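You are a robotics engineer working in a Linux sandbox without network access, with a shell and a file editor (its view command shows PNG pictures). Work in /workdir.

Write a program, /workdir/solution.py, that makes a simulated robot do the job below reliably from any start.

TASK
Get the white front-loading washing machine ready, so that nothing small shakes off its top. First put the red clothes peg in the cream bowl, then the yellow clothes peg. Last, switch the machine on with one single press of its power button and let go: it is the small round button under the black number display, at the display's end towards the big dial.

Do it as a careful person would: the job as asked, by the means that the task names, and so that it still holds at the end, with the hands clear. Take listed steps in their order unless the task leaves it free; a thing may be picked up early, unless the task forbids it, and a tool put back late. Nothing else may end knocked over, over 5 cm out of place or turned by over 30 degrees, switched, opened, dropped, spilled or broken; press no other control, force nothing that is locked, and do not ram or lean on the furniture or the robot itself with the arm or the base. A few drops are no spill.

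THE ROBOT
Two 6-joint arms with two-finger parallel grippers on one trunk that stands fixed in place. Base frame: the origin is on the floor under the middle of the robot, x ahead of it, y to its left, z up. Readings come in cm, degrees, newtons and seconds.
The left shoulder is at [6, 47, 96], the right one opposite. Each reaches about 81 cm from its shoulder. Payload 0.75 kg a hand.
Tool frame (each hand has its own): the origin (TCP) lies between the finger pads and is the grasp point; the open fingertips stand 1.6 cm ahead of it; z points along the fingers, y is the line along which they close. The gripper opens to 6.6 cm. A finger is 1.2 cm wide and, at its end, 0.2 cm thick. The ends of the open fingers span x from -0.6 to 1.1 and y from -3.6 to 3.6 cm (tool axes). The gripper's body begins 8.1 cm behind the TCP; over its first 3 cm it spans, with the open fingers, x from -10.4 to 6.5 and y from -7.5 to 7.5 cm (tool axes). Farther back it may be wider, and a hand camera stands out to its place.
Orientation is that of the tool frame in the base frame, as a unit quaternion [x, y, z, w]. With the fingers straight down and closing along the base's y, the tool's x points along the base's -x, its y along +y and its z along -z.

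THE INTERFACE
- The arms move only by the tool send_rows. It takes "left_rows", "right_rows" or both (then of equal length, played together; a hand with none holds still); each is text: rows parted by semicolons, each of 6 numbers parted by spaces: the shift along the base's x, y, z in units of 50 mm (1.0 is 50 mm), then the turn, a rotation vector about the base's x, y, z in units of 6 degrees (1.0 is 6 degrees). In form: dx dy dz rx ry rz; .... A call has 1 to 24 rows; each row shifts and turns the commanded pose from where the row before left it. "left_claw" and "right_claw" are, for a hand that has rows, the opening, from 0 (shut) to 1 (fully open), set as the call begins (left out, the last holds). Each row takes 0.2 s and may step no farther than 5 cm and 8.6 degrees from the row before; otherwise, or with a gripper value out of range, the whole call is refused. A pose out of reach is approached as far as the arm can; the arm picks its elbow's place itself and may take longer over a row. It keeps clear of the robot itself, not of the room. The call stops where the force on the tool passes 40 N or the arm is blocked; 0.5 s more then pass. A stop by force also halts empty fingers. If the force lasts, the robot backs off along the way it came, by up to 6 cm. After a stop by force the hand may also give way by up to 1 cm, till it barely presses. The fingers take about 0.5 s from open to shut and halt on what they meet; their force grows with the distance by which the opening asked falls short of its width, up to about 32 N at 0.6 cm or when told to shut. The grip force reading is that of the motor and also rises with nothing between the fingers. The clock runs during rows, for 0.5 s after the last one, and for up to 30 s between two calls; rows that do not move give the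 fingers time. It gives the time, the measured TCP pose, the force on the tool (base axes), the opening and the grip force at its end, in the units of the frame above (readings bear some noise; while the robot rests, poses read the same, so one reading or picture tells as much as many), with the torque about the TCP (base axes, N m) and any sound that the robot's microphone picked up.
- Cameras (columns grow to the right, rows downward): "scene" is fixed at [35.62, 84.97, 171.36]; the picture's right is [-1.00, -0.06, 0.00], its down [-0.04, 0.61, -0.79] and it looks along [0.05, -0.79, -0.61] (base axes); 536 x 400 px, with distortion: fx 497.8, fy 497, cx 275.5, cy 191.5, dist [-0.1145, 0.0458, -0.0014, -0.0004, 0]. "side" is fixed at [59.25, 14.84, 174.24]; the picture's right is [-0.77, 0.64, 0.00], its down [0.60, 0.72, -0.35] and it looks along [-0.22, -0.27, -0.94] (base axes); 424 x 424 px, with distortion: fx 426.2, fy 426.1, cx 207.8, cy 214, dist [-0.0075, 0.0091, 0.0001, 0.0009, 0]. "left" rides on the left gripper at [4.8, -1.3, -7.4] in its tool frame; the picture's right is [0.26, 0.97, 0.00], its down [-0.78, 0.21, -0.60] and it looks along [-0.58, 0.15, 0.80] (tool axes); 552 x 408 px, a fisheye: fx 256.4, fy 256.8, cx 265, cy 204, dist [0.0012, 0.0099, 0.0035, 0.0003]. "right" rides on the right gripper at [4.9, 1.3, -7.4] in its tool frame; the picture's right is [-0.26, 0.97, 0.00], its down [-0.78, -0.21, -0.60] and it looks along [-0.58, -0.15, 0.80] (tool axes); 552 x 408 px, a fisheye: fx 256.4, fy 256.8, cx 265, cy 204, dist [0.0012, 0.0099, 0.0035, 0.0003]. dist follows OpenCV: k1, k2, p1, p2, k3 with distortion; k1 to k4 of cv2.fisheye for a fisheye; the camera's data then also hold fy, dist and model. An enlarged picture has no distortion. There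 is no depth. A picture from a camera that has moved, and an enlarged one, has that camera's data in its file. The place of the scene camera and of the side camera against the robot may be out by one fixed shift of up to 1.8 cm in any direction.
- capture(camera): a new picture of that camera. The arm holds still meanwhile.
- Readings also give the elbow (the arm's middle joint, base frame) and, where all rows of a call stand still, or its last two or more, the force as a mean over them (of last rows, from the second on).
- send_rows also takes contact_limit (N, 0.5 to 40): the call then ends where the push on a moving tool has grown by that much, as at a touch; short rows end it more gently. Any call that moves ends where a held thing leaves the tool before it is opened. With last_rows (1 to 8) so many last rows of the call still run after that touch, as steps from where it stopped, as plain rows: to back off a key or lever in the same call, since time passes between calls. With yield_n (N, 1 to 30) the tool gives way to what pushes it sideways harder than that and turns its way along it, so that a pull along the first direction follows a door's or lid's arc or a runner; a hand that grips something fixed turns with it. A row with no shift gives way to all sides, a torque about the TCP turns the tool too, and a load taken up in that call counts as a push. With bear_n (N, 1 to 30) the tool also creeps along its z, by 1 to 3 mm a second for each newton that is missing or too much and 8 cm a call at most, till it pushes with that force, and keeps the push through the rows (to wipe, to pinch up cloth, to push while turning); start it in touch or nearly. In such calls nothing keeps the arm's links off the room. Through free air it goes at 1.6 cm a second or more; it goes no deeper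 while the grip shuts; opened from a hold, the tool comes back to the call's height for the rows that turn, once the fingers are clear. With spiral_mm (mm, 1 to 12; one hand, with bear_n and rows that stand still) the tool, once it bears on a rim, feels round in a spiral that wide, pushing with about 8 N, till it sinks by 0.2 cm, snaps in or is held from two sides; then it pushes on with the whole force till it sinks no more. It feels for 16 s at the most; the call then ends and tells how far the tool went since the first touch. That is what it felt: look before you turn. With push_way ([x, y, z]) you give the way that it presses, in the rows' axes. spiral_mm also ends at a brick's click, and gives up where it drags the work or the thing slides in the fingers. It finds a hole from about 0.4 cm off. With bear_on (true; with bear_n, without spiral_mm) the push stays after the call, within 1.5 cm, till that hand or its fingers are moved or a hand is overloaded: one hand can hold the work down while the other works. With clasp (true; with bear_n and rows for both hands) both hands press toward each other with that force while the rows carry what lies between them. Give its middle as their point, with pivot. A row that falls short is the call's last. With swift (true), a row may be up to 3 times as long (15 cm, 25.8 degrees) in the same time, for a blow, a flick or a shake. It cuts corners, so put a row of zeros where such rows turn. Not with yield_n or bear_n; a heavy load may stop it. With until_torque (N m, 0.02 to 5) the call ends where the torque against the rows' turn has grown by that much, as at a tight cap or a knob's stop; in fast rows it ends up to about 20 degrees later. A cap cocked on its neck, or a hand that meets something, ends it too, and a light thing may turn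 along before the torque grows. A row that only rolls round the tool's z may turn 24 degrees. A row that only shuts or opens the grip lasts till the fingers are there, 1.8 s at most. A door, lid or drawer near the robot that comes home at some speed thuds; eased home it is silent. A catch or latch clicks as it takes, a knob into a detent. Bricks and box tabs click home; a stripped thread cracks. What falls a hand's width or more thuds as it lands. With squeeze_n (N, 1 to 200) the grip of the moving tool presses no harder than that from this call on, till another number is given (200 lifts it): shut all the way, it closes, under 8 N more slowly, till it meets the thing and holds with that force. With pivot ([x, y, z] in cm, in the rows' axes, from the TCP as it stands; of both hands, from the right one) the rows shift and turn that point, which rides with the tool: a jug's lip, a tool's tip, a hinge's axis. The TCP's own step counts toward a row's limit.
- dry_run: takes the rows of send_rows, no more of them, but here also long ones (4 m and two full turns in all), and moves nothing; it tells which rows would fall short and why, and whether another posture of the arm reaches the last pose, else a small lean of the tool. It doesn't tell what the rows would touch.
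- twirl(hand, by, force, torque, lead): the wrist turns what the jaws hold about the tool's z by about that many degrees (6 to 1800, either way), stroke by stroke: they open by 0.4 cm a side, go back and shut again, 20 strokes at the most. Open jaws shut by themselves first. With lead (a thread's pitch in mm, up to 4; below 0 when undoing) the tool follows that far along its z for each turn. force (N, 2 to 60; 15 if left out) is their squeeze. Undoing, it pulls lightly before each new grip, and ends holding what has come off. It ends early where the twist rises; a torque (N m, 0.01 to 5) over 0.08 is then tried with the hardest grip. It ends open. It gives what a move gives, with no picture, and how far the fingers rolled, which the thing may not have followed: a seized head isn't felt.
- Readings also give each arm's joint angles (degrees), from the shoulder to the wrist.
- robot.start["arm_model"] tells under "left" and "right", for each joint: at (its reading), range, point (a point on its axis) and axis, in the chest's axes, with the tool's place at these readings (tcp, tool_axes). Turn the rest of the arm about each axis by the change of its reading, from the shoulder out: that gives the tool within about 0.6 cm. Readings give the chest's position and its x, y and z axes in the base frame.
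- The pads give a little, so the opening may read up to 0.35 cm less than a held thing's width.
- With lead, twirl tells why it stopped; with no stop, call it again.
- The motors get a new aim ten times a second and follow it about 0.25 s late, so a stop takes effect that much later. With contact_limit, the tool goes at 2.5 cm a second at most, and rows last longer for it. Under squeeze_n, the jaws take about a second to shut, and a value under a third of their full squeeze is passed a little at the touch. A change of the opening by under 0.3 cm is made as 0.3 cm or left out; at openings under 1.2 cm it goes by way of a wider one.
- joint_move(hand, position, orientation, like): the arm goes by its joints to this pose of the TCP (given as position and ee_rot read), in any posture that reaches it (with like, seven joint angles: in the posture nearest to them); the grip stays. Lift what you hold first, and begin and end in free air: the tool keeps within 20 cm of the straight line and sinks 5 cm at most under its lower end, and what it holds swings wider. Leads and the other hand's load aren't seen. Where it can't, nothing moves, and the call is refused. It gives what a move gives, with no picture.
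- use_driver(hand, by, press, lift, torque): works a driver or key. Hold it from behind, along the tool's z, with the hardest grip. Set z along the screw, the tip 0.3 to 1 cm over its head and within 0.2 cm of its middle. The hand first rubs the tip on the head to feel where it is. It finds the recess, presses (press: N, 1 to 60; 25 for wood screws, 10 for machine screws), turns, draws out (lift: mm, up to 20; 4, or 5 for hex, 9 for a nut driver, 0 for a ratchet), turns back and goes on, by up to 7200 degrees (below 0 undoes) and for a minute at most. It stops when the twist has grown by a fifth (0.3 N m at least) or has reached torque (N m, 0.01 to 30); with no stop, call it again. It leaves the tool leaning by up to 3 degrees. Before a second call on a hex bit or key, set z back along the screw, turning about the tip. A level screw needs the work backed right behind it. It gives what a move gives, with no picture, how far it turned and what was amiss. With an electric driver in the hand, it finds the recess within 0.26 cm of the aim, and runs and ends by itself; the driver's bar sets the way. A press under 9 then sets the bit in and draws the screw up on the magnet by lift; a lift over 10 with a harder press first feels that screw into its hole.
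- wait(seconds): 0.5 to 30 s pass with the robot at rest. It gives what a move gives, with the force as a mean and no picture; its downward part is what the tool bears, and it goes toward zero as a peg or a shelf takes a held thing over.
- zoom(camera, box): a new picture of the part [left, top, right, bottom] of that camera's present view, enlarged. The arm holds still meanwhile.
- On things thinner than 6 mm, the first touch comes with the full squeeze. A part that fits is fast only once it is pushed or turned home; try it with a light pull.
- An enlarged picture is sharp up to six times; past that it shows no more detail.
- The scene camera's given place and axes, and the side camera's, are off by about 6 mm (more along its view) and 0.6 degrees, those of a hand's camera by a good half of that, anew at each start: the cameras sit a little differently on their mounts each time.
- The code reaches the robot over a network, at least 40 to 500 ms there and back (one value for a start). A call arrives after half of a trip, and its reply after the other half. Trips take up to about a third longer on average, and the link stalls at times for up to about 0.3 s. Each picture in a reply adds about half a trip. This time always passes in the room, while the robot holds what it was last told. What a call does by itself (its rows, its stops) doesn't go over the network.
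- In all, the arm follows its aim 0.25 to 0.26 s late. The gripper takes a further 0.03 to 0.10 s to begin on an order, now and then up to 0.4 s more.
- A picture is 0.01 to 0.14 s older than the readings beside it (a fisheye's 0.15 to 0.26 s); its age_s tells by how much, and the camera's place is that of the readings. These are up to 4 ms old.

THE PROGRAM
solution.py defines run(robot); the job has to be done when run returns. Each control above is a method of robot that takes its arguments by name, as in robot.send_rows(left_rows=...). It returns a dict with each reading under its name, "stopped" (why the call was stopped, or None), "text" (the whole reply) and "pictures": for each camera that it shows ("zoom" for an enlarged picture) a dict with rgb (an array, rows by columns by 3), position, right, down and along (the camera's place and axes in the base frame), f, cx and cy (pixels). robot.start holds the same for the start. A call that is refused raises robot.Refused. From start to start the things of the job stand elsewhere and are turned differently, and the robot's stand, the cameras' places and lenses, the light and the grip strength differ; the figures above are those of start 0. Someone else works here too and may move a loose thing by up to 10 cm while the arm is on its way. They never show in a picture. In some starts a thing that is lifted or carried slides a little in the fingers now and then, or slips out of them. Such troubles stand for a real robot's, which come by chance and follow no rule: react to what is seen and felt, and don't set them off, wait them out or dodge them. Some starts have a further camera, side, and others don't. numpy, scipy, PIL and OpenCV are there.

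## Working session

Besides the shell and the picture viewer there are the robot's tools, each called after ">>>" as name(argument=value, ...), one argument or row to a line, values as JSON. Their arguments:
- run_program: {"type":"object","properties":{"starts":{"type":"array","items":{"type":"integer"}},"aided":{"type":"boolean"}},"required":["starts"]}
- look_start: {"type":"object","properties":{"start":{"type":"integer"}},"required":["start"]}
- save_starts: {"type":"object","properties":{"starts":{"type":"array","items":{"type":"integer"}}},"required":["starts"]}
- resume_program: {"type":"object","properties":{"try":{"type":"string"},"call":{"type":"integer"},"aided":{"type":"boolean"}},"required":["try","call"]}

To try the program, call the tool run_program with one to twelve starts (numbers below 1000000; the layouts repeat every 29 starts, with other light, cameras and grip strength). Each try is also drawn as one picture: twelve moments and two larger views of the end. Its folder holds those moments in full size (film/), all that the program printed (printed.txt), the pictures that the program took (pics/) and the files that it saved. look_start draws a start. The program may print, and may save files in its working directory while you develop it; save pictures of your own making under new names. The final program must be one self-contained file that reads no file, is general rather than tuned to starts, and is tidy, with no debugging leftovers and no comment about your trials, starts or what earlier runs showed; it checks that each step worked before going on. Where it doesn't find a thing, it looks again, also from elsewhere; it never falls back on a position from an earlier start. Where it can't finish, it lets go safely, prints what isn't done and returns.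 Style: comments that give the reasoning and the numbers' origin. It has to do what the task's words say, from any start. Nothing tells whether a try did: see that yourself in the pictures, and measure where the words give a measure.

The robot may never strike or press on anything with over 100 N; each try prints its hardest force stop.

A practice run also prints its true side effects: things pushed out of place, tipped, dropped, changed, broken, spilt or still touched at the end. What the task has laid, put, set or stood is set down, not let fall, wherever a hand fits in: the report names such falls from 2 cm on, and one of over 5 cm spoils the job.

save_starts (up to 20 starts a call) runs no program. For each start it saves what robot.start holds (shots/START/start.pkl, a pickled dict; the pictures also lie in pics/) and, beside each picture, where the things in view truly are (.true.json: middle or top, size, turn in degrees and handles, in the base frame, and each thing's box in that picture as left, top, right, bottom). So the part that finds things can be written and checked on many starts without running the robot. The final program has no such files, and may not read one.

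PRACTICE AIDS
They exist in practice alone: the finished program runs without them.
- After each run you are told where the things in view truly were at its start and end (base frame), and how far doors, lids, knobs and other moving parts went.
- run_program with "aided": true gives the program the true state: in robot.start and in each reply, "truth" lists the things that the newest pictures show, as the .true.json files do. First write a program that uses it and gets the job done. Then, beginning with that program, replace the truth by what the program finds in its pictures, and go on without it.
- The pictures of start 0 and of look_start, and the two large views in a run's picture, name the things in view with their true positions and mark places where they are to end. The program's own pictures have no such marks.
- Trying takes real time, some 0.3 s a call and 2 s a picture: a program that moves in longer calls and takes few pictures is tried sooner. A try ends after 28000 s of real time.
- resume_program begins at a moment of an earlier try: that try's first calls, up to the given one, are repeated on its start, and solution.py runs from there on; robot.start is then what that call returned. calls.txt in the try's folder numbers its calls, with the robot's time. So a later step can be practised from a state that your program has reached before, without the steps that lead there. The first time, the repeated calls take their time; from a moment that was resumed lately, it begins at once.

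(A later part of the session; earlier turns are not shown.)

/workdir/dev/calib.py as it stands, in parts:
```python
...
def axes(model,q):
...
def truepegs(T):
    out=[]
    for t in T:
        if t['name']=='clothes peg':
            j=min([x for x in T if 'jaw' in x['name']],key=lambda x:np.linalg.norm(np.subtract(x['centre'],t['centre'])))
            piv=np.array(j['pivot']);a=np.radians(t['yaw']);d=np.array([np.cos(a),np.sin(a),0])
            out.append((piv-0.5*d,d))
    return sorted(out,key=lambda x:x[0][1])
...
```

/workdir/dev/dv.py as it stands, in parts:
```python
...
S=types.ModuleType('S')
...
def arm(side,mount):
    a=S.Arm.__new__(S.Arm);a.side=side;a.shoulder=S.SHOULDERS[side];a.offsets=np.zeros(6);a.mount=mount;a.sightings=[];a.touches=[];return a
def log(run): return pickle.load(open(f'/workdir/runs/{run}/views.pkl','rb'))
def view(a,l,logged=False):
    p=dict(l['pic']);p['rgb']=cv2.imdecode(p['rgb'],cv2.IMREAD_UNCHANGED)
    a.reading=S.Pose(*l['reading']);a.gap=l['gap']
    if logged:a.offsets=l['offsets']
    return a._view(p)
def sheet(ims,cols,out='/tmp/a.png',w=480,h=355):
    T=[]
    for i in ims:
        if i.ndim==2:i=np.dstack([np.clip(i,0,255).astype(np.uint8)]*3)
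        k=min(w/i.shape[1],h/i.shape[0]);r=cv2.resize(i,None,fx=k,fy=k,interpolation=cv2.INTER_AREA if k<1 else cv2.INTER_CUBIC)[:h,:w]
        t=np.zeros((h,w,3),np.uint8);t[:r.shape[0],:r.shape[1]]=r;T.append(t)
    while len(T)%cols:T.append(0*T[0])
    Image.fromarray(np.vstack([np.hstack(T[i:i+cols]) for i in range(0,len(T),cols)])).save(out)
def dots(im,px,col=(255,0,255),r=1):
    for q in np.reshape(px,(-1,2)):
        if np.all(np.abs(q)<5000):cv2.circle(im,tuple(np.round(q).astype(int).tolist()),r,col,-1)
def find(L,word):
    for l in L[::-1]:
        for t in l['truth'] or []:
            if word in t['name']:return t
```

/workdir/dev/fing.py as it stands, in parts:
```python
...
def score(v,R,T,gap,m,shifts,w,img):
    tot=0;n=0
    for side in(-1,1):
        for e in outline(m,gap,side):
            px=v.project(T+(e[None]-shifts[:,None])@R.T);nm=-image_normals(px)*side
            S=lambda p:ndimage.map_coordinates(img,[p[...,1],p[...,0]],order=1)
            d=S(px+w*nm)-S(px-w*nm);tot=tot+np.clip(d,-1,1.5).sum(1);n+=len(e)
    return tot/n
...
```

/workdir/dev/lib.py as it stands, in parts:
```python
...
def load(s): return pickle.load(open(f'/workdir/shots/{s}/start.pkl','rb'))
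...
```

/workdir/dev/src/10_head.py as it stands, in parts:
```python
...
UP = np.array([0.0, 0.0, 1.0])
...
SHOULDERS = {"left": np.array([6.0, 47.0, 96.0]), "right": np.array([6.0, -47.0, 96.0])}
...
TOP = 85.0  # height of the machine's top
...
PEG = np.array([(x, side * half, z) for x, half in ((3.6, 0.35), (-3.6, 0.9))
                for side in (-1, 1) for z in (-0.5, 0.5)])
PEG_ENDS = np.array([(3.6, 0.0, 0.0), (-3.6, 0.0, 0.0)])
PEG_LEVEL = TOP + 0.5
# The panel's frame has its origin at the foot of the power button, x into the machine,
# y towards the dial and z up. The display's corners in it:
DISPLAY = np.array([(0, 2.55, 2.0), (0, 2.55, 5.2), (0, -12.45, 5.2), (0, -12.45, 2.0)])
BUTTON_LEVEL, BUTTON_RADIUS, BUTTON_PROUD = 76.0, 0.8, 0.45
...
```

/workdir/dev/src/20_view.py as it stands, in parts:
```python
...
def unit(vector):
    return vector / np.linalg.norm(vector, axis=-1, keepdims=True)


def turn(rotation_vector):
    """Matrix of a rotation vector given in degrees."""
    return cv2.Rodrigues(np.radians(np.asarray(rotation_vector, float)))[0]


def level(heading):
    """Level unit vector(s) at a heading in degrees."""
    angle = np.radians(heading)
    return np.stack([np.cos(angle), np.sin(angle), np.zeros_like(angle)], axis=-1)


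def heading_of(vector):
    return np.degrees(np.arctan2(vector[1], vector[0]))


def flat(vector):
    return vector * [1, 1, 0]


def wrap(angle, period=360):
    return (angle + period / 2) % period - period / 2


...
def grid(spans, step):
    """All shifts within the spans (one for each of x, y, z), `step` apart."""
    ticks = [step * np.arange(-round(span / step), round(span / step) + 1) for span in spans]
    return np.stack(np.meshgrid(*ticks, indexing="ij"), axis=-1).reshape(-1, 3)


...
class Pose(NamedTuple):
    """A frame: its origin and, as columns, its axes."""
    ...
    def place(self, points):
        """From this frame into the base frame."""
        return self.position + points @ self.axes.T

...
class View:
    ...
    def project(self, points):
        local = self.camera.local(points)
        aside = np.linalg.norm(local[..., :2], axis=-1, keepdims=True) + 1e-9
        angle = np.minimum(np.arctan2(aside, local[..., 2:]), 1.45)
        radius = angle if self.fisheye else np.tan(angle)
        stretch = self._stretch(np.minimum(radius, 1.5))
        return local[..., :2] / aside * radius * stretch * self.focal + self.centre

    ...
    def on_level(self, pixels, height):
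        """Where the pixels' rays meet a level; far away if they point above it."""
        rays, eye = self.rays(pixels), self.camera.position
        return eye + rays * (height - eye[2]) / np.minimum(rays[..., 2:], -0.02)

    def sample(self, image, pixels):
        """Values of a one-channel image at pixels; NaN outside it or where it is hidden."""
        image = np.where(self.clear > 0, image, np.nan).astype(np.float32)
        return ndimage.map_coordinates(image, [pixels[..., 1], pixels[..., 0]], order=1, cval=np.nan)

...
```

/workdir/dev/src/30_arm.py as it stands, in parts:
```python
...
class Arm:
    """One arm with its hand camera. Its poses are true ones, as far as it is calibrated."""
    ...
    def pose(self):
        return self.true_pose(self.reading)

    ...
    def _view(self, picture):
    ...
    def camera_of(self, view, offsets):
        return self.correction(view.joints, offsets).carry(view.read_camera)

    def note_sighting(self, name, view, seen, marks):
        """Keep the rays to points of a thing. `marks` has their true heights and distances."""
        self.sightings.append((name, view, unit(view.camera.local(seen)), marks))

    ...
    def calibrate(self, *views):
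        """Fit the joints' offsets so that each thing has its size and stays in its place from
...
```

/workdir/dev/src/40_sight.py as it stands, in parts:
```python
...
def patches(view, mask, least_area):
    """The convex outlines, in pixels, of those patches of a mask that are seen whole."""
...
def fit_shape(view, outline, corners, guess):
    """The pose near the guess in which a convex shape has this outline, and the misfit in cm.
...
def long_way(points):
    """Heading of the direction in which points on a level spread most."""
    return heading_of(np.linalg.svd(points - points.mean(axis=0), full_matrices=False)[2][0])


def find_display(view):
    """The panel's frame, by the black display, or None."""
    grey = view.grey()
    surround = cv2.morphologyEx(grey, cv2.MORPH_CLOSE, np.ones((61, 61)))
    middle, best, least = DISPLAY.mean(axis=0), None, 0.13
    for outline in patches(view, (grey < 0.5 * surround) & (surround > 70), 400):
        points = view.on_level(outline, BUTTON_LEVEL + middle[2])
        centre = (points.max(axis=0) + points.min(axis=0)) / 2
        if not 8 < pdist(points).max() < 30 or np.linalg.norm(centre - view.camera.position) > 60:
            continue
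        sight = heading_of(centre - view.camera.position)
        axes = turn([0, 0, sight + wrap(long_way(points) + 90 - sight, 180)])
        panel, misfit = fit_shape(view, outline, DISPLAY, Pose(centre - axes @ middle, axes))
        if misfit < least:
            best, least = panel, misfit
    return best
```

>>> run_program(
  starts=[4,7,14],
)

```text
start 4: the program ran to its end; ended at 45 s after 28 calls; force stops 0; side effects: none; picture: runs/010_start4/film.png
truly, at the start (base frame, cm): clothes peg middle [50.9, -22.6, 85.5], turned 38.0 degrees; crumb bowl middle [62.9, -10.5, 88.2], turned 139.0 degrees; clothes peg middle [56.0, -2.5, 85.5], turned 50.0 degrees; washing machine power button middle [35.6, -4.5, 76.0], slid to -0.0 (shut 0.0, open 0.2); clothes peg jaw middle [50.5, -21.9, 85.5], turned to -0.0 degrees (shut 0.0, open 14.0); right laundry drawer middle [47.3, -43.0, 129.6], slid to 0.0 (shut 0.0, open 21.8); washing machine program dial middle [46.0, 7.0, 77.6], turned to 0.0 degrees (shut 0.0, open 315.0); washing machine start button middle [28.2, -11.9, 76.0], slid to -0.0 (shut 0.0, open 0.2); clothes peg jaw middle [55.5, -1.9, 85.5], turned to -0.0 degrees (shut 0.0, open 14.0); washing powder box middle [68.9, 12.4, 97.5], turned -135.0 degrees
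truly, at the end (base frame, cm): clothes peg middle [50.9, -22.6, 85.5], turned 38.0 degrees; crumb bowl middle [62.9, -10.5, 88.2], turned 139.0 degrees; clothes peg middle [56.0, -2.5, 85.5], turned 50.0 degrees; washing machine power button middle [35.6, -4.5, 76.0], slid to -0.0 (shut 0.0, open 0.2); washing machine start button middle [28.2, -11.9, 76.0], slid to -0.0 (shut 0.0, open 0.2); washing machine program dial middle [46.0, 7.0, 77.6], turned to 0.0 degrees (shut 0.0, open 315.0); clothes peg jaw middle [55.5, -1.9, 85.5], turned to -0.0 degrees (shut 0.0, open 14.0); clothes peg jaw middle [50.5, -21.9, 85.5], turned to -0.0 degrees (shut 0.0, open 14.0); right laundry drawer middle [47.3, -43.0, 129.6], slid to 0.0 (shut 0.0, open 21.8); washing machine soap drawer middle [65.2, 13.3, 77.0], slid to 0.0 (shut 0.0, open 20.0); washing powder box middle [68.9, 12.4, 97.5], turned -135.0 degrees
truly, parts that move: washing machine power button slides from 0 (shut) to 2 (open) mm: -0 at the start, -0 to 2 on the way, -0 at the end; clothes peg jaw turns from 0 (shut) to 14 (open) degrees: -0 at the start, -0 to -0 on the way, -0 at the end; right laundry drawer slides from 0 (shut) to 218 (open) mm: 0 at the start, 0 to 0 on the way, 0 at the end; washing machine program dial turns from 0 (shut) to 315 (open) degrees: 0 at the start, 0 to 0 on the way, 0 at the end; washing machine start button slides from 0 (shut) to 2 (open) mm: -0 at the start, -0 to -0 on the way, -0 at the end; clothes peg jaw turns from 0 (shut) to 14 (open) degrees: -0 at the start, -0 to -0 on the way, -0 at the end; washing machine soap drawer slides from 0 (shut) to 200 (open) mm: 0 at the start, 0 to 0 on the way, 0 at the end; washing machine door turns from 0 (shut) to 130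 (open) degrees: 0 at the start, 0 to 0 on the way, 0 at the end
panel [35.54 -7.84 75.75] [ -2.68  -1.48 -54.06] [-0.    0.12  0.12  0.5   0.69  0.57]
panel [35.62 -6.12 76.14] [ -0.16  -3.38 -48.15] [ 0.   -0.19 -0.07 -0.4   1.82  0.45]
panel [35.01 -6.01 75.88] [ -0.97  -0.7  -49.72] [-0.   -0.45 -0.22 -1.24  2.7   0.48]
panel [34.46 -6.01 75.96] [ -0.98  -0.59 -47.88] [ 0.   -0.09 -0.28 -2.37  2.11  0.36]
shift [-0.41  0.05  0.24]
0.02 [-0.96 -0.03 -0.19] [-16.2    6.83   5.5 ]
0.06 [-0.81 -0.05 -0.25] [-15.63   8.06   6.5 ]
0.11 [-0.66 -0.05 -0.19] [-16.85   5.52   8.2 ]
  CALL 19 None | ['heard: click'] ["left joints allow a turn about the tool's z of", 'heard', 'pictures']
0.19 [-0.54 -0.08 -0.28] [-17.88   6.32   6.6 ]
0.27 [-0.42 -0.06 -0.29] [-24.27   8.05  10.5 ]
0.46 [-0.4  -0.07 -0.29] [-26.83   8.35  12.7 ]
calls 28 views 11

start 7: the program ran to its end; ended at 39 s after 26 calls; force stops 0; side effects: none; picture: runs/010_start7/film.png
truly, at the start (base frame, cm): clothes peg middle [52.3, -28.8, 85.5], turned -57.0 degrees; crumb bowl middle [66.7, -22.7, 88.2], turned 44.0 degrees; clothes peg middle [56.4, -15.9, 85.5], turned -124.0 degrees; washing machine power button middle [39.2, -1.0, 76.0], slid to -0.0 (shut 0.0, open 0.2); right laundry drawer middle [50.8, -39.5, 129.6], slid to 0.0 (shut 0.0, open 21.8); washing machine start button middle [31.7, -8.4, 76.0], slid to -0.0 (shut 0.0, open 0.2); washing machine program dial middle [49.5, 10.6, 77.6], turned to 0.0 degrees (shut 0.0, open 315.0); clothes peg jaw middle [53.0, -28.4, 85.5], turned to -0.0 degrees (shut 0.0, open 14.0); clothes peg jaw middle [57.0, -16.5, 85.5], turned to -0.0 degrees (shut 0.0, open 14.0)
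truly, at the end (base frame, cm): clothes peg middle [52.3, -28.8, 85.5], turned -57.0 degrees; crumb bowl middle [66.7, -22.7, 88.2], turned 44.0 degrees; clothes peg middle [56.4, -15.9, 85.5], turned -124.0 degrees; washing machine power button middle [39.2, -1.0, 76.0], slid to -0.0 (shut 0.0, open 0.2); washing machine start button middle [31.7, -8.4, 76.0], slid to -0.0 (shut 0.0, open 0.2); washing machine program dial middle [49.5, 10.6, 77.6], turned to 0.0 degrees (shut 0.0, open 315.0); clothes peg jaw middle [57.0, -16.5, 85.5], turned to -0.0 degrees (shut 0.0, open 14.0); right laundry drawer middle [50.8, -39.5, 129.6], slid to 0.0 (shut 0.0, open 21.8); clothes peg jaw middle [53.0, -28.4, 85.5], turned to -0.0 degrees (shut 0.0, open 14.0); washing machine soap drawer middle [68.8, 16.9, 77.0], slid to 0.0 (shut 0.0, open 20.0); washing powder box middle [76.2, 5.9, 97.5], turned -135.0 degrees
truly, parts that move: washing machine power button slides from 0 (shut) to 2 (open) mm: -0 at the start, -0 to 2 on the way, -0 at the end; right laundry drawer slides from 0 (shut) to 218 (open) mm: 0 at the start, 0 to 0 on the way, 0 at the end; washing machine start button slides from 0 (shut) to 2 (open) mm: -0 at the start, -0 to -0 on the way, -0 at the end; washing machine program dial turns from 0 (shut) to 315 (open) degrees: 0 at the start, 0 to 0 on the way, 0 at the end; clothes peg jaw turns from 0 (shut) to 14 (open) degrees: -0 at the start, -0 to -0 on the way, -0 at the end; clothes peg jaw turns from 0 (shut) to 14 (open) degrees: -0 at the start, -0 to -0 on the way, -0 at the end; washing machine soap drawer slides from 0 (shut) to 200 (open) mm: 0 at the start, 0 to 0 on the way, 0 at the end; washing machine door turns from 0 (shut) to 130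 (open) degrees: 0 at the start, 0 to 0 on the way, 0 at the end
panel [38.76 -1.36 75.51] [ -2.93  -0.28 -40.44] [-0.   -0.23 -0.24  1.14 -0.49  0.34]
panel [39.74 -0.87 75.84] [ -1.85  -0.53 -40.55] [ 0.   -0.29 -0.32  2.19  0.22  0.12]
panel [40.67 -0.92 75.8 ] [ -2.06  -1.34 -44.73] [ 0.    0.1  -0.21  4.4  -0.23  1.04]
panel [40.56 -0.74 75.88] [ -1.68  -0.68 -44.22] [-0.    0.17 -0.26  4.42 -0.24  0.91]
shift [0.05 0.44 0.3 ]
0.03 [-0.99  0.11 -0.15] [-17.96   5.26   9.2 ]
  CALL 17 None | ['heard: click'] ["left joints allow a turn about the tool's z of", 'heard', 'pictures']
0.12 [-0.88  0.1  -0.18] [-18.89   4.35   8.7 ]
0.19 [-0.75  0.12 -0.17] [-26.23   5.87  13.  ]
0.37 [-0.72  0.12 -0.17] [-34.13   7.53  16.8 ]
calls 26 views 11

start 14: the program ran to its end; ended at 38 s after 27 calls; force stops 0; side effects: none; picture: runs/010_start14/film.png
truly, at the start (base frame, cm): clothes peg middle [47.3, -26.6, 85.5], turned 102.0 degrees; crumb bowl middle [72.8, -22.1, 88.2], turned -58.0 degrees; clothes peg middle [49.5, -20.6, 85.5], turned -62.0 degrees; washing machine power button middle [39.2, -1.0, 76.0], slid to -0.0 (shut 0.0, open 0.2); clothes peg jaw middle [46.5, -26.6, 85.5], turned to -0.0 degrees (shut 0.0, open 14.0); right laundry drawer middle [50.8, -39.5, 129.6], slid to 0.0 (shut 0.0, open 21.8); clothes peg jaw middle [50.3, -20.3, 85.5], turned to -0.0 degrees (shut 0.0, open 14.0); washing machine start button middle [31.7, -8.4, 76.0], slid to -0.0 (shut 0.0, open 0.2)
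truly, at the end (base frame, cm): clothes peg middle [47.3, -26.6, 85.5], turned 102.0 degrees; crumb bowl middle [72.8, -22.1, 88.2], turned -58.0 degrees; clothes peg middle [49.5, -20.6, 85.5], turned -62.0 degrees; washing machine power button middle [39.2, -1.0, 76.0], slid to -0.0 (shut 0.0, open 0.2); washing machine start button middle [31.7, -8.4, 76.0], slid to -0.0 (shut 0.0, open 0.2); washing machine program dial middle [49.5, 10.6, 77.6], turned to 0.0 degrees (shut 0.0, open 315.0); clothes peg jaw middle [50.3, -20.3, 85.5], turned to -0.0 degrees (shut 0.0, open 14.0); clothes peg jaw middle [46.5, -26.6, 85.5], turned to -0.0 degrees (shut 0.0, open 14.0); right laundry drawer middle [50.8, -39.5, 129.6], slid to 0.0 (shut 0.0, open 21.8); washing machine soap drawer middle [68.8, 16.9, 77.0], slid to 0.0 (shut 0.0, open 20.0); washing powder box middle [75.0, 7.0, 97.5], turned -135.0 degrees
truly, parts that move: washing machine power button slides from 0 (shut) to 2 (open) mm: -0 at the start, -0 to 2 on the way, -0 at the end; clothes peg jaw turns from 0 (shut) to 14 (open) degrees: -0 at the start, -0 to -0 on the way, -0 at the end; right laundry drawer slides from 0 (shut) to 218 (open) mm: 0 at the start, 0 to 0 on the way, 0 at the end; clothes peg jaw turns from 0 (shut) to 14 (open) degrees: -0 at the start, -0 to -0 on the way, -0 at the end; washing machine start button slides from 0 (shut) to 2 (open) mm: -0 at the start, -0 to -0 on the way, -0 at the end; washing machine program dial turns from 0 (shut) to 315 (open) degrees: 0 at the start, 0 to 0 on the way, 0 at the end; washing machine soap drawer slides from 0 (shut) to 200 (open) mm: 0 at the start, 0 to 0 on the way, 0 at the end; washing machine door turns from 0 (shut) to 130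 (open) degrees: 0 at the start, 0 to 0 on the way, 0 at the end
panel [39.87 -2.84 75.91] [ -2.24  -2.78 -47.53] [-0.    0.1   0.1   0.15  0.46  0.31]
panel [39.41 -2.37 76.02] [ -1.19  -3.05 -45.99] [-0.   -0.02  0.06 -0.54  0.43  0.77]
panel [39.31 -2.28 75.81] [ -1.9   -1.73 -47.88] [ 0.   -0.17 -0.07 -0.89  1.03  0.91]
panel [38.78 -2.11 76.03] [ -0.64  -1.64 -45.15] [-0.    0.15 -0.18 -1.27  0.62  0.57]
shift [-0.07  0.21  0.18]
-0.01 [-1.02 -0.   -0.29] [-14.79   4.7    6.1 ]
0.03 [-0.86 -0.04 -0.28] [-15.71   5.05   6.6 ]
  CALL 18 None | ['heard: click'] ["left joints allow a turn about the tool's z of", 'heard', 'pictures']
0.02 [-0.64 -0.04 -0.3 ] [-19.54   7.58   9.7 ]
0.19 [-0.61 -0.04 -0.31] [-28.09   7.35  12.9 ]
0.37 [-0.6  -0.04 -0.32] [-33.11   7.41  15.7 ]
calls 27 views 11
```

```bash
cd /workdir/dev; python3 - <<'EOF'
from dv import *
ims=[]
for s in (4,7,14):
    L=log(f'010_start{s}');a=arm('left',L[0]['mount'])
    for k in (3,7,8,10):
        ims.append(view(a,L[k],True).rgb)
sheet(ims,4)
EOF
sed -n 15,22p ../runs/010_start14/calls.txt | cut -c1-300
```

```text
15 28.7 s send_rows
16 29.6 s send_rows
17 30.6 s send_rows
18 31.6 s send_rows
19 32.5 s send_rows
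20 33.5 s send_rows
21 33.5 s capture
22 33.6 s zoom
```

View /tmp/a.png

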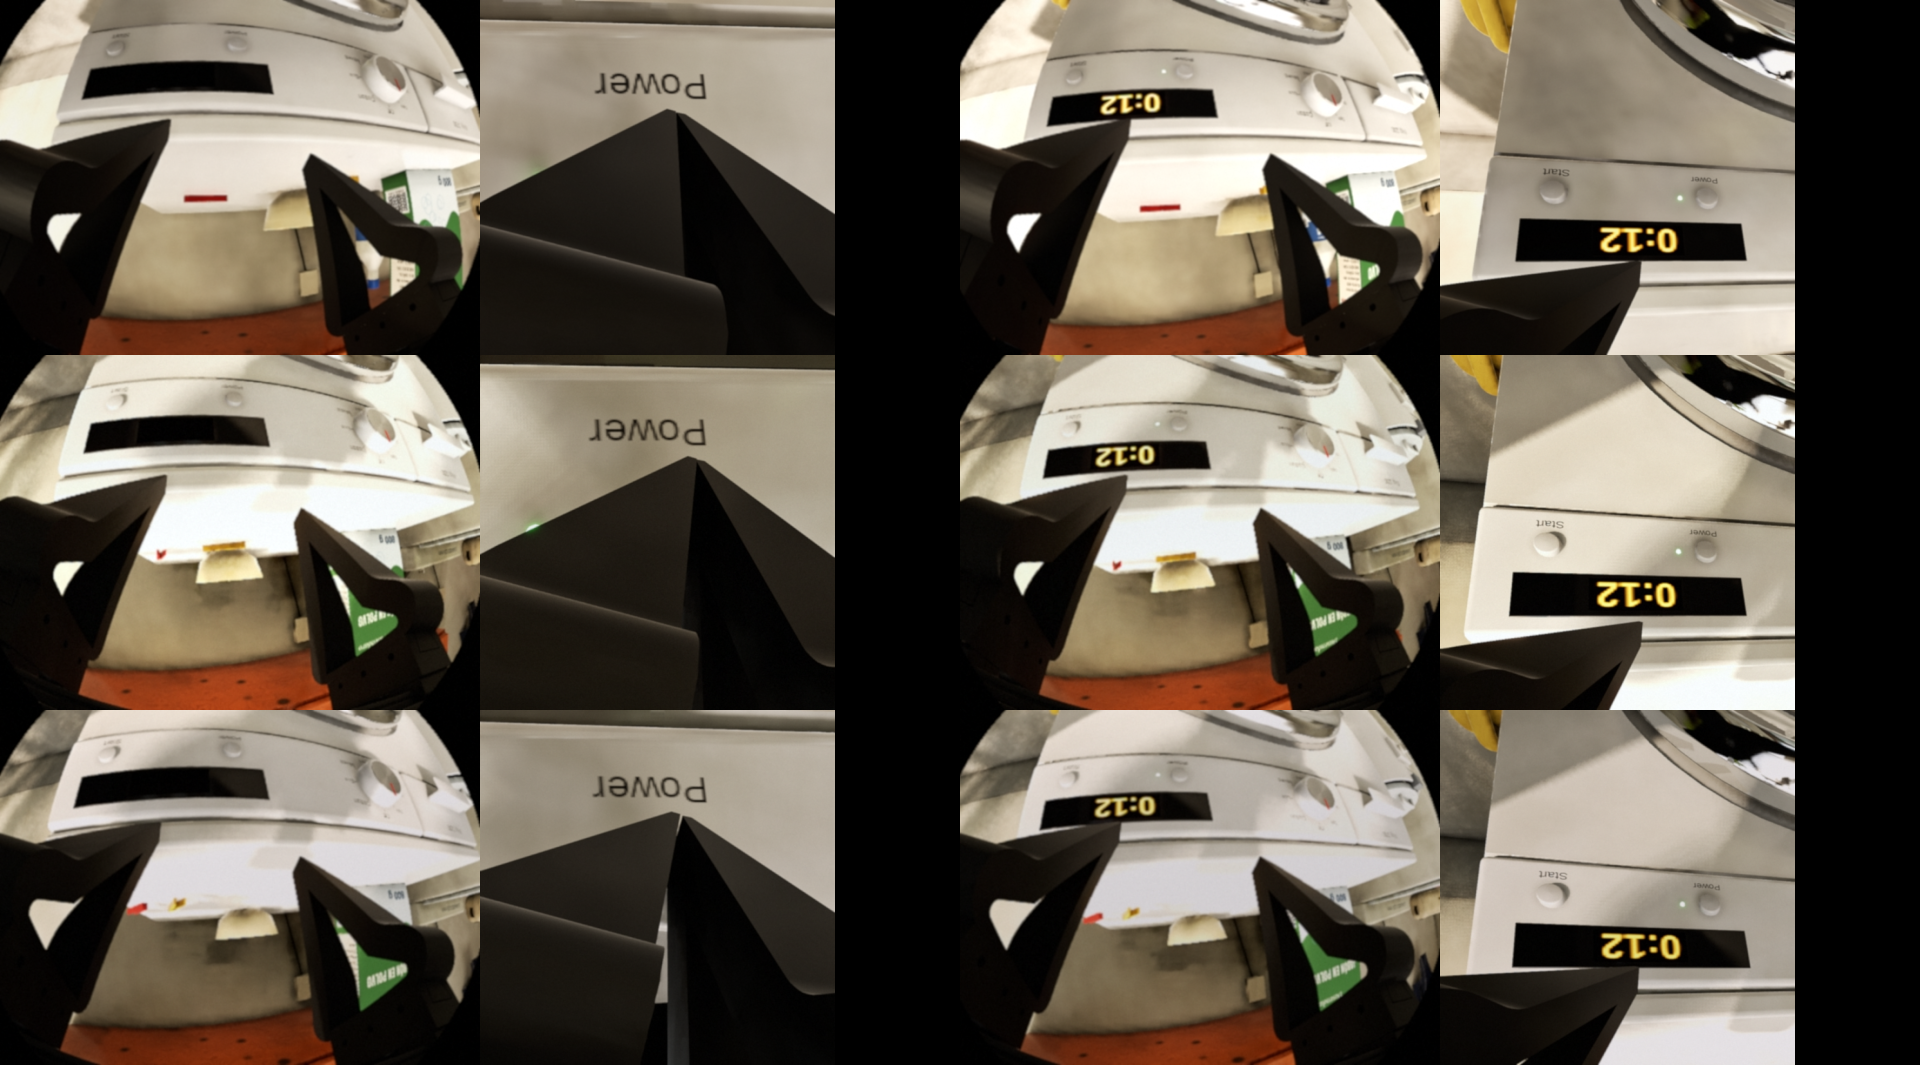

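```bash
cd /workdir/dev; python3 - <<'EOF'
s=open('src/10_head.py').read()
s=s.replace('''PEG_LEVEL = TOP + 0.5
''','''PEG_LEVEL = TOP + 0.5
BOWL_PROFILE = np.array([(4.0, 0.0), (5.5, 1.3), (6.5, 3.5), (7.25, 6.25)])  # outer radius, height
BOWL_RADIUS, BOWL_HEIGHT = BOWL_PROFILE[-1]
''')
open('src/10_head.py','w').write(s)
s=open('src/40_sight.py').read()
a=s.index('def find_display')
s=s[:a]+'''def colourfulness(view, colour):
    """For each pixel, how strongly it has the colour, whatever its brightness."""
    red, green, blue = np.moveaxis(cv2.GaussianBlur(view.rgb.astype(np.float32), (0, 0), 0.6), 2, 0)
    lead = {"red": red - np.maximum(green, blue) - np.maximum(green - blue, 0),
            "yellow": (np.minimum(red, green) - blue) * (green > 0.55 * red) * (red > 0.9 * green),
            "green": green - np.maximum(red, blue)}[colour]
    return lead / (np.maximum(np.maximum(red, green), blue) + 20)


def on_machine(points):
    """Whether points lie in the part of the room where the machine's top can be."""
    away = flat(points - SHOULDERS["right"])
    radius, azimuth = np.linalg.norm(away, axis=-1), np.degrees(np.arctan2(away[..., 1], away[..., 0]))
    return (radius > 25) & (radius < 92) & (azimuth > 0) & (azimuth < 65)


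def find_peg(view, colour):
    """The pose of the peg of this colour, if it is seen whole on the machine's top.
    Lamps tint the cream bowl and glare bleaches the pegs, so several thresholds are tried
    and the patch that has a peg's shape best is taken."""
    strength, best, least = colourfulness(view, colour), None, 0.22
    for threshold in (0.28, 0.37, 0.46):
        mask = cv2.morphologyEx(np.uint8(strength > threshold), cv2.MORPH_CLOSE, np.ones((5, 5)))
        for outline in patches(view, mask, 40):
            points = view.on_level(outline, PEG_LEVEL)
            centre = (points.max(axis=0) + points.min(axis=0)) / 2
            if not (on_machine(centre) and 4.5 < pdist(points).max() < 14):
                continue
            for about in (0, 180):
                guess = Pose(centre, turn([0, 0, long_way(points) + about]))
                peg, misfit = fit_shape(view, outline, PEG, guess)
                if misfit < least:
                    best, least = peg, misfit
    return best


def bowl_scores(view, centres, width):
    """How well a bowl at each place explains the picture: 1 if all along its outline
    it is creamier (more green than blue) than what lies `width` cm outside."""
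    circle = level(np.arange(0, 360, 10))
    body = np.vstack([radius * circle + height * UP for radius, height in BOWL_PROFILE])
    pixels = view.project(centres[:, None] + body)
    outward = unit(circle[:, :2] / np.ptp(pixels, axis=1, keepdims=True))
    farthest = np.argmax(pixels @ outward.transpose(0, 2, 1), axis=1)
    outline = np.take_along_axis(pixels, farthest[..., None], axis=1)
    widths = width * view.focal[0] / np.linalg.norm(centres - view.camera.position, axis=1)
    step = outward * np.clip(widths, 1.5, 25)[:, None, None]
    cream = view.rgb[..., 1].astype(np.float32) - view.rgb[..., 2]
    cream = cv2.GaussianBlur(cream, (0, 0), np.clip(np.median(widths) / 3, 0.8, 4))
    gain = view.sample(cream, outline - step) - view.sample(cream, outline + step)
    return np.nansum(np.tanh(gain / 25), axis=1) / len(circle)


def find_bowl(views, near, span):
    """The middle of the bowl's foot within `span` of a place, and its mean score."""
    centre = flat(near) + TOP * UP
    for span, step, width in ((span, 1.2, 1.0), (1.6, 0.4, 0.5), (0.45, 0.15, 0.25)):
        centres = centre + grid([span, span, 0], step)
        scores = np.mean([bowl_scores(view, centres, width) for view in views], axis=0)
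        centre = centres[np.argmax(scores * on_machine(centres))]
    return centre, scores.max()


def find_carton(view):
    """Points of the top that the green powder carton stands on or hides, a centimetre apart."""
    mask = cv2.morphologyEx(np.uint8(colourfulness(view, "green") > 0.12) & view.clear,
                            cv2.MORPH_OPEN, np.ones((3, 3)))
    points = view.on_level(np.argwhere(mask)[:, ::-1], TOP)
    return np.unique(np.round(points[on_machine(points)]), axis=0)


'''+s[a:]
open('src/40_sight.py','w').write(s)
EOF
cat > t_sight.py <<'EOF'
from dv import *
from calib import truepegs
import time,sys
ims=[]
for s in (7,9,14,19,21,22,1,16):
    L=log(f'007_start{s}');a=arm('right',L[0]['mount']);T=[t for l in L for t in l['truth']]
    T=list({(t['name'],tuple(t['centre'])):t for t in T}.values());tp=truepegs(T)
    if s==14 or tp[0][0][1]>tp[1][0][1]:pass
    V=[];t=time.time();o=''
    for k in range(5):
        v=view(a,L[k]);V.append(v)
        for c in('red','yellow'):
            p=S.find_peg(v,c);o+=c[0] if p else '-'
            if p:a.note_sighting(c,v,p.place(S.PEG_ENDS),S.PEG_ENDS+[0,0,85.5])
        o+=' '
    t1=time.time();a.calibrate(*V);t2=time.time()
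    est={c:[] for c in('red','yellow')}
    for n,v,r,m in a.sightings:
        r=r@v.camera.axes.T;P=v.camera.position+r*((85.5-v.camera.position[2])/r[:,2])[:,None];est[n].append((P.mean(0),S.heading_of(P[0]-P[1])))
    sh=a.shoulder;d=np.mean([S.heading_of(e[0]-sh)-S.heading_of(tp[i][0]-sh) for i,c in enumerate(est) for e in est[c]]);back=lambda p:sh+S.turn([0,0,-d])@(p-sh)
    print(s,o,a.offsets,'az',round(d,2),'t',round(t1-t,1),round(t2-t1,1))
    for i,c in enumerate(est):print('    ',c,' '.join(f"{(back(e[0])-tp[i][0])[:2].round(1)}{S.wrap(e[1]-d-S.heading_of(tp[i][1])):.0f}" for e in est[c]))
    B=np.array(find(L,'bowl')['centre']);t=time.time();b,sc=S.find_bowl(V[1:],np.array([66,-15,0]),26);print('    bowl',(back(b)-B)[:2],round(sc,2),round(time.time()-t,1),end=' | ')
    for v in V+[view(a,L[6])]:
        b1,sc=S.find_bowl([v],b,10);print((back(b1)-B)[:2].round(1),round(sc,2),end=' ')
    box=find(L,'powder');C=np.vstack([S.find_carton(v) for v in V]);print()
    if box and len(C):
        q=(np.array([back(c) for c in C])-box['centre'])@S.turn([0,0,-45]);print('    carton u',q[:,0].min().round(1),q[:,0].max().round(1),'v',q[:,1].min().round(1),len(C))
EOF
python3 t_sight.py
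```

```text
7 ry ry ry ry -y  [-0.   -0.11 -0.12 -4.35 -1.05  0.68] az -1.56 t 0.3 0.1
     red [1.1 0.6]-1 [1.4 0.4]0 [1.3 0.5]1 [1.2 0.3]0
     yellow [1.4 0.9]1 [1.7 1.1]-0 [1.7 0.9]-2 [1.3 1. ]1 [1.4 0.9]0
    bowl [2.67 1.48] 0.32 0.4 | [1.9 1.1] 0.21 [2.4 0.6] 0.45 [2.8 1.1] 0.35 [1.5 1.2] 0.29 [3.2 1.7] 0.34 [3.9 1.9] 0.34 
    carton u -4.0 5.9 v -4.0 205
9 -y ry -y ry ry  [ 0.   -0.32 -0.28  1.03 -2.51  0.18] az -1.48 t 0.3 0.1
     red [1.9 2.5]2 [2.  2.3]2 [1.6 2.2]2
     yellow [1.7 4. ]2 [1.7 4.3]2 [1.5 4.2]-0 [1.6 4.2]1 [14.4 -7.6]-74
    bowl [2.93 4.85] 0.34 0.3 | [2.8 4.2] 0.39 [3.1 4.6] 0.47 [-0.4  3. ] 0.27 [3.6 5.6] 0.4 [4.3 3.1] 0.37 [4.2 3.1] 0.38 
    carton u -6.4 2.8 v -3.2 157
14 r- ry ry ry --  [ 0.   -0.33 -0.52  2.66 -1.8  -1.27] az 0.59 t 0.3 0.1
     red [1.7 1. ]0 [1.7 1. ]1 [1.7 1. ]-1 [1.5 0.9]2
     yellow [1.9 0.9]1 [2.  0.8]1 [1.6 0.9]2
    bowl [4.58 2.27] 0.25 0.3 | [10.2 11.6] 0.01 [4.2 1.8] 0.36 [5.5 1.6] 0.34 [5.3 3.6] 0.2 [5.  2.4] 0.33 [4.8 2.4] 0.35 
    carton u -4.1 6.6 v -4.4 249
19 ry -y r- ry --  [ 0.   -0.28 -0.13 -0.03  0.89  2.09] az 0.46 t 0.2 0.0
     red [0.8 0.6]-1 [0.7 0.6]-1 [0.6 0.2]-0
     yellow [1.5 1.2]-0 [1.2 1.2]0 [1.6 1.8]-1
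    bowl [2.17 0.68] 0.31 0.4 | [-1.5  8.6] 0.21 [2.2 0.7] 0.28 [1.8 0.7] 0.29 [1.9 0.7] 0.38 [2.3 0.5] 0.33 [2.3 0.7] 0.39 
    carton u -6.3 4.3 v -5.7 116
21 -y ry ry ry --  [-0.   -0.26 -0.28 -0.37 -0.37 -0.46] az -0.02 t 0.3 0.0
     red [1.5 0.5]1 [1.4 0.6]1 [1.2 0.5]1
     yellow [2.  1.7]1 [2.  1.7]2 [2.2 1.7]1 [1.7 1.7]5
    bowl [1.99 1.47] 0.32 0.3 | [2.3 1.5] 0.27 [2.3 1.5] 0.34 [2.6 1.2] 0.32 [1.9 1.8] 0.42 [1.9 1.5] 0.34 [3.2 2.7] 0.39 
    carton u -8.9 8.7 v -6.4 284
22 -y r- r- r- r-  [-0.   -0.11 -0.11 -0.25  0.31 -0.17] az 0.01 t 0.3 0.0
     red [0.9 0.6]-0 [0.8 0.6]-1 [0.9 0.6]-0 [0.6 0.6]-0
     yellow [1.6 1. ]1
    bowl [2.36 0.89] 0.46 0.3 | [1.8 0.7] 0.54 [2.1 1. ] 0.52 [2.4 0.9] 0.54 [3.2 2.1] 0.47 [2.4 0.8] 0.39 [2.5 2.4] 0.4 
1 -- ry ry ry ry  [ 0.   -0.19 -0.31 -1.71  0.53 -0.34] az -0.71 t 0.3 0.1
     red [0.8 0.2]0 [0.7 0.3]-0 [0.6 0.2]0 [0.6 0.1]0
     yellow [1.4 0.7]1 [1.3 0.7]0 [1.3 0.8]1 [1.4 0.7]1
    bowl [ 0.84 23.88] 0.1 0.4 | [-1.4 21.6] 0.25 [ 0.1 22.5] 0.16 [ 7.2 20.1] 0.16 [ 2.5 25.8] 0.26 [-1.8 31.1] 0.15 [ 2.8 25.1] 0.15 
    carton u -2.9 7.0 v -6.8 251
16 ry -y ry ry -y  [ 0.   -0.1   0.03 -3.29  1.01 -0.33] az -0.88 t 0.3 0.1
     red [0.3 0.2]0 [0.2 0.2]-1 [ 0.  -0.1]0
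     yellow [1.2 0.8]0 [1.2 0.7]-0 [1.4 0.9]-0 [1.8 1.4]2 [1.1 0.9]-0
    bowl [1.96 0.8 ] 0.33 0.3 | [-9.8  6.6] 0.15 [ 1.9 -0.2] 0.42 [2.8 0.5] 0.4 [1.7 1.2] 0.26 [2.5 1.1] 0.39 [2.2 1.1] 0.38 
    carton u -5.2 7.5 v -7.0 336
```

```bash
cd /workdir/dev; cat > t_size.py <<'EOF'
from dv import *
from calib import truepegs
from scipy.optimize import least_squares
from scipy.spatial.transform import Rotation as Rot
ims=[]
for s in (7,5,11,15):
    st,lg=pickle.load(open(f'../runs/006_start{s}/cal.pkl','rb'));a=S.Arm(types.SimpleNamespace(start=st),'right');tp=dict(zip(('red','yellow'),truepegs(lg[2]['truth'])))
    V=[];obs=[]
    for l in lg[:-1]:
        a.reading=S.Pose(np.array(l['pos']),Rot.from_quat(l['rot']).as_matrix());a.gap=l['gap'];v=a._view(l['pic']);V.append(v)
        for c in tp:
            p=S.find_peg(v,c)
            if p:a.note_sighting(c,v,p.place(S.PEG_ENDS),S.PEG_ENDS+[0,0,85.5])
    a.calibrate(*V);self_=a.offsets.copy()
    def pts(o):
        out=[]
        for n,v,r,m in a.sightings:
            cam=a.camera_of(v,o);r=r@cam.axes.T;out.append(cam.position+r*((85.5-cam.position[2])/r[:,2])[:,None])
        return np.array(out)
    C=np.array([tp[n][0] for n,*_ in a.sightings])
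    r=least_squares(lambda o:np.r_[(pts(o).mean(1)-C)[:,:2].ravel()/.3,o/S.JOINT_DOUBT],np.zeros(6),loss='soft_l1');P=pts(r.x)
    print(s,'self',self_,'truthfit',r.x,'rms',(P.mean(1)-C)[:,:2].std().round(2),'self err',(pts(self_).mean(1)-C).mean(0))
    for c in tp:print('   ',c,' '.join('%.2f@%d'%(np.linalg.norm(p[0]-p[1]),np.linalg.norm(p[0]-v.camera.position)) for p,(n,v,*_) in zip(P,a.sightings) if n==c))
    for k in np.argsort([np.linalg.norm(p[0]-x[1].camera.position) for p,x in zip(P,a.sightings)])[[0,2,4,8,-1]]:
        n,v,*_=a.sightings[k];v.camera=a.camera_of(v,r.x);c,d=tp[n];pose=S.Pose(P[k].mean(0),S.turn([0,0,S.heading_of(d)]));px=v.project(pose.place(S.PEG));m=px.mean(0);h=np.ptp(px,axis=0).max()*.65;z=180/h
        im=cv2.warpAffine(v.rgb,np.array([[z,0,180-z*m[0]],[0,z,180-z*m[1]]]),(360,360),flags=cv2.INTER_CUBIC);dots(im,(px-m)*z+180,(0,0,255),2);ims.append(im)
sheet(ims,5,w=360,h=360)
EOF
python3 t_size.py
```

```text
7 self [ 0.3  -0.68  0.49 -4.37 -0.32  0.89] truthfit [ 1.22  1.89 -2.66 -3.78  1.82  1.78] rms 5.58 self err [ 2.52 -2.06  0.  ]
    red 6.70@39 6.65@33 6.81@31 6.73@24 6.87@24 6.87@23 6.87@17 6.63@21 6.76@18 6.96@22
    yellow 6.44@39 6.45@33 6.50@28 6.68@26 6.67@22 6.67@19 6.67@21 5.96@19 4.80@18 6.70@19 1.50@45 6.86@17 6.66@22
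5 self [-0.   -0.32 -0.08  2.15 -1.88  4.83] truthfit [-0.65 -0.26  0.38  2.48 -1.39  5.16] rms 0.18 self err [1.22 1.32 0.  ]
    red 6.99@30 6.96@22 6.87@17
    yellow 5.65@46 6.02@41 6.35@35 6.64@34 6.49@30 6.80@25 6.29@28 6.71@28 6.48@27 6.63@21 6.94@17 6.60@29
11 self [-0.   -0.54  0.28 -2.61  1.66  2.39] truthfit [ 0.58  0.35 -0.42 -2.48  1.6   2.32] rms 0.16 self err [ 0.29 -0.64  0.  ]
    red 6.90@30 6.91@26 6.96@23 6.98@21 7.01@22 7.01@19 6.87@21 7.01@19 7.10@18 6.97@22
    yellow 6.56@44 6.91@24 6.48@33
15 self [ 0.   -0.64  0.11  3.    1.28 -2.77] truthfit [-1.46  0.36 -0.84  3.    2.27 -2.95] rms 0.28 self err [-0.21  1.65  0.  ]
    red 6.86@30 6.85@24 6.98@23 6.92@22 7.04@15 7.05@23
    yellow 6.37@44 6.37@39 6.61@32 6.80@28 6.87@22 6.71@26 6.65@27 6.98@20 6.80@24 6.67@29
```

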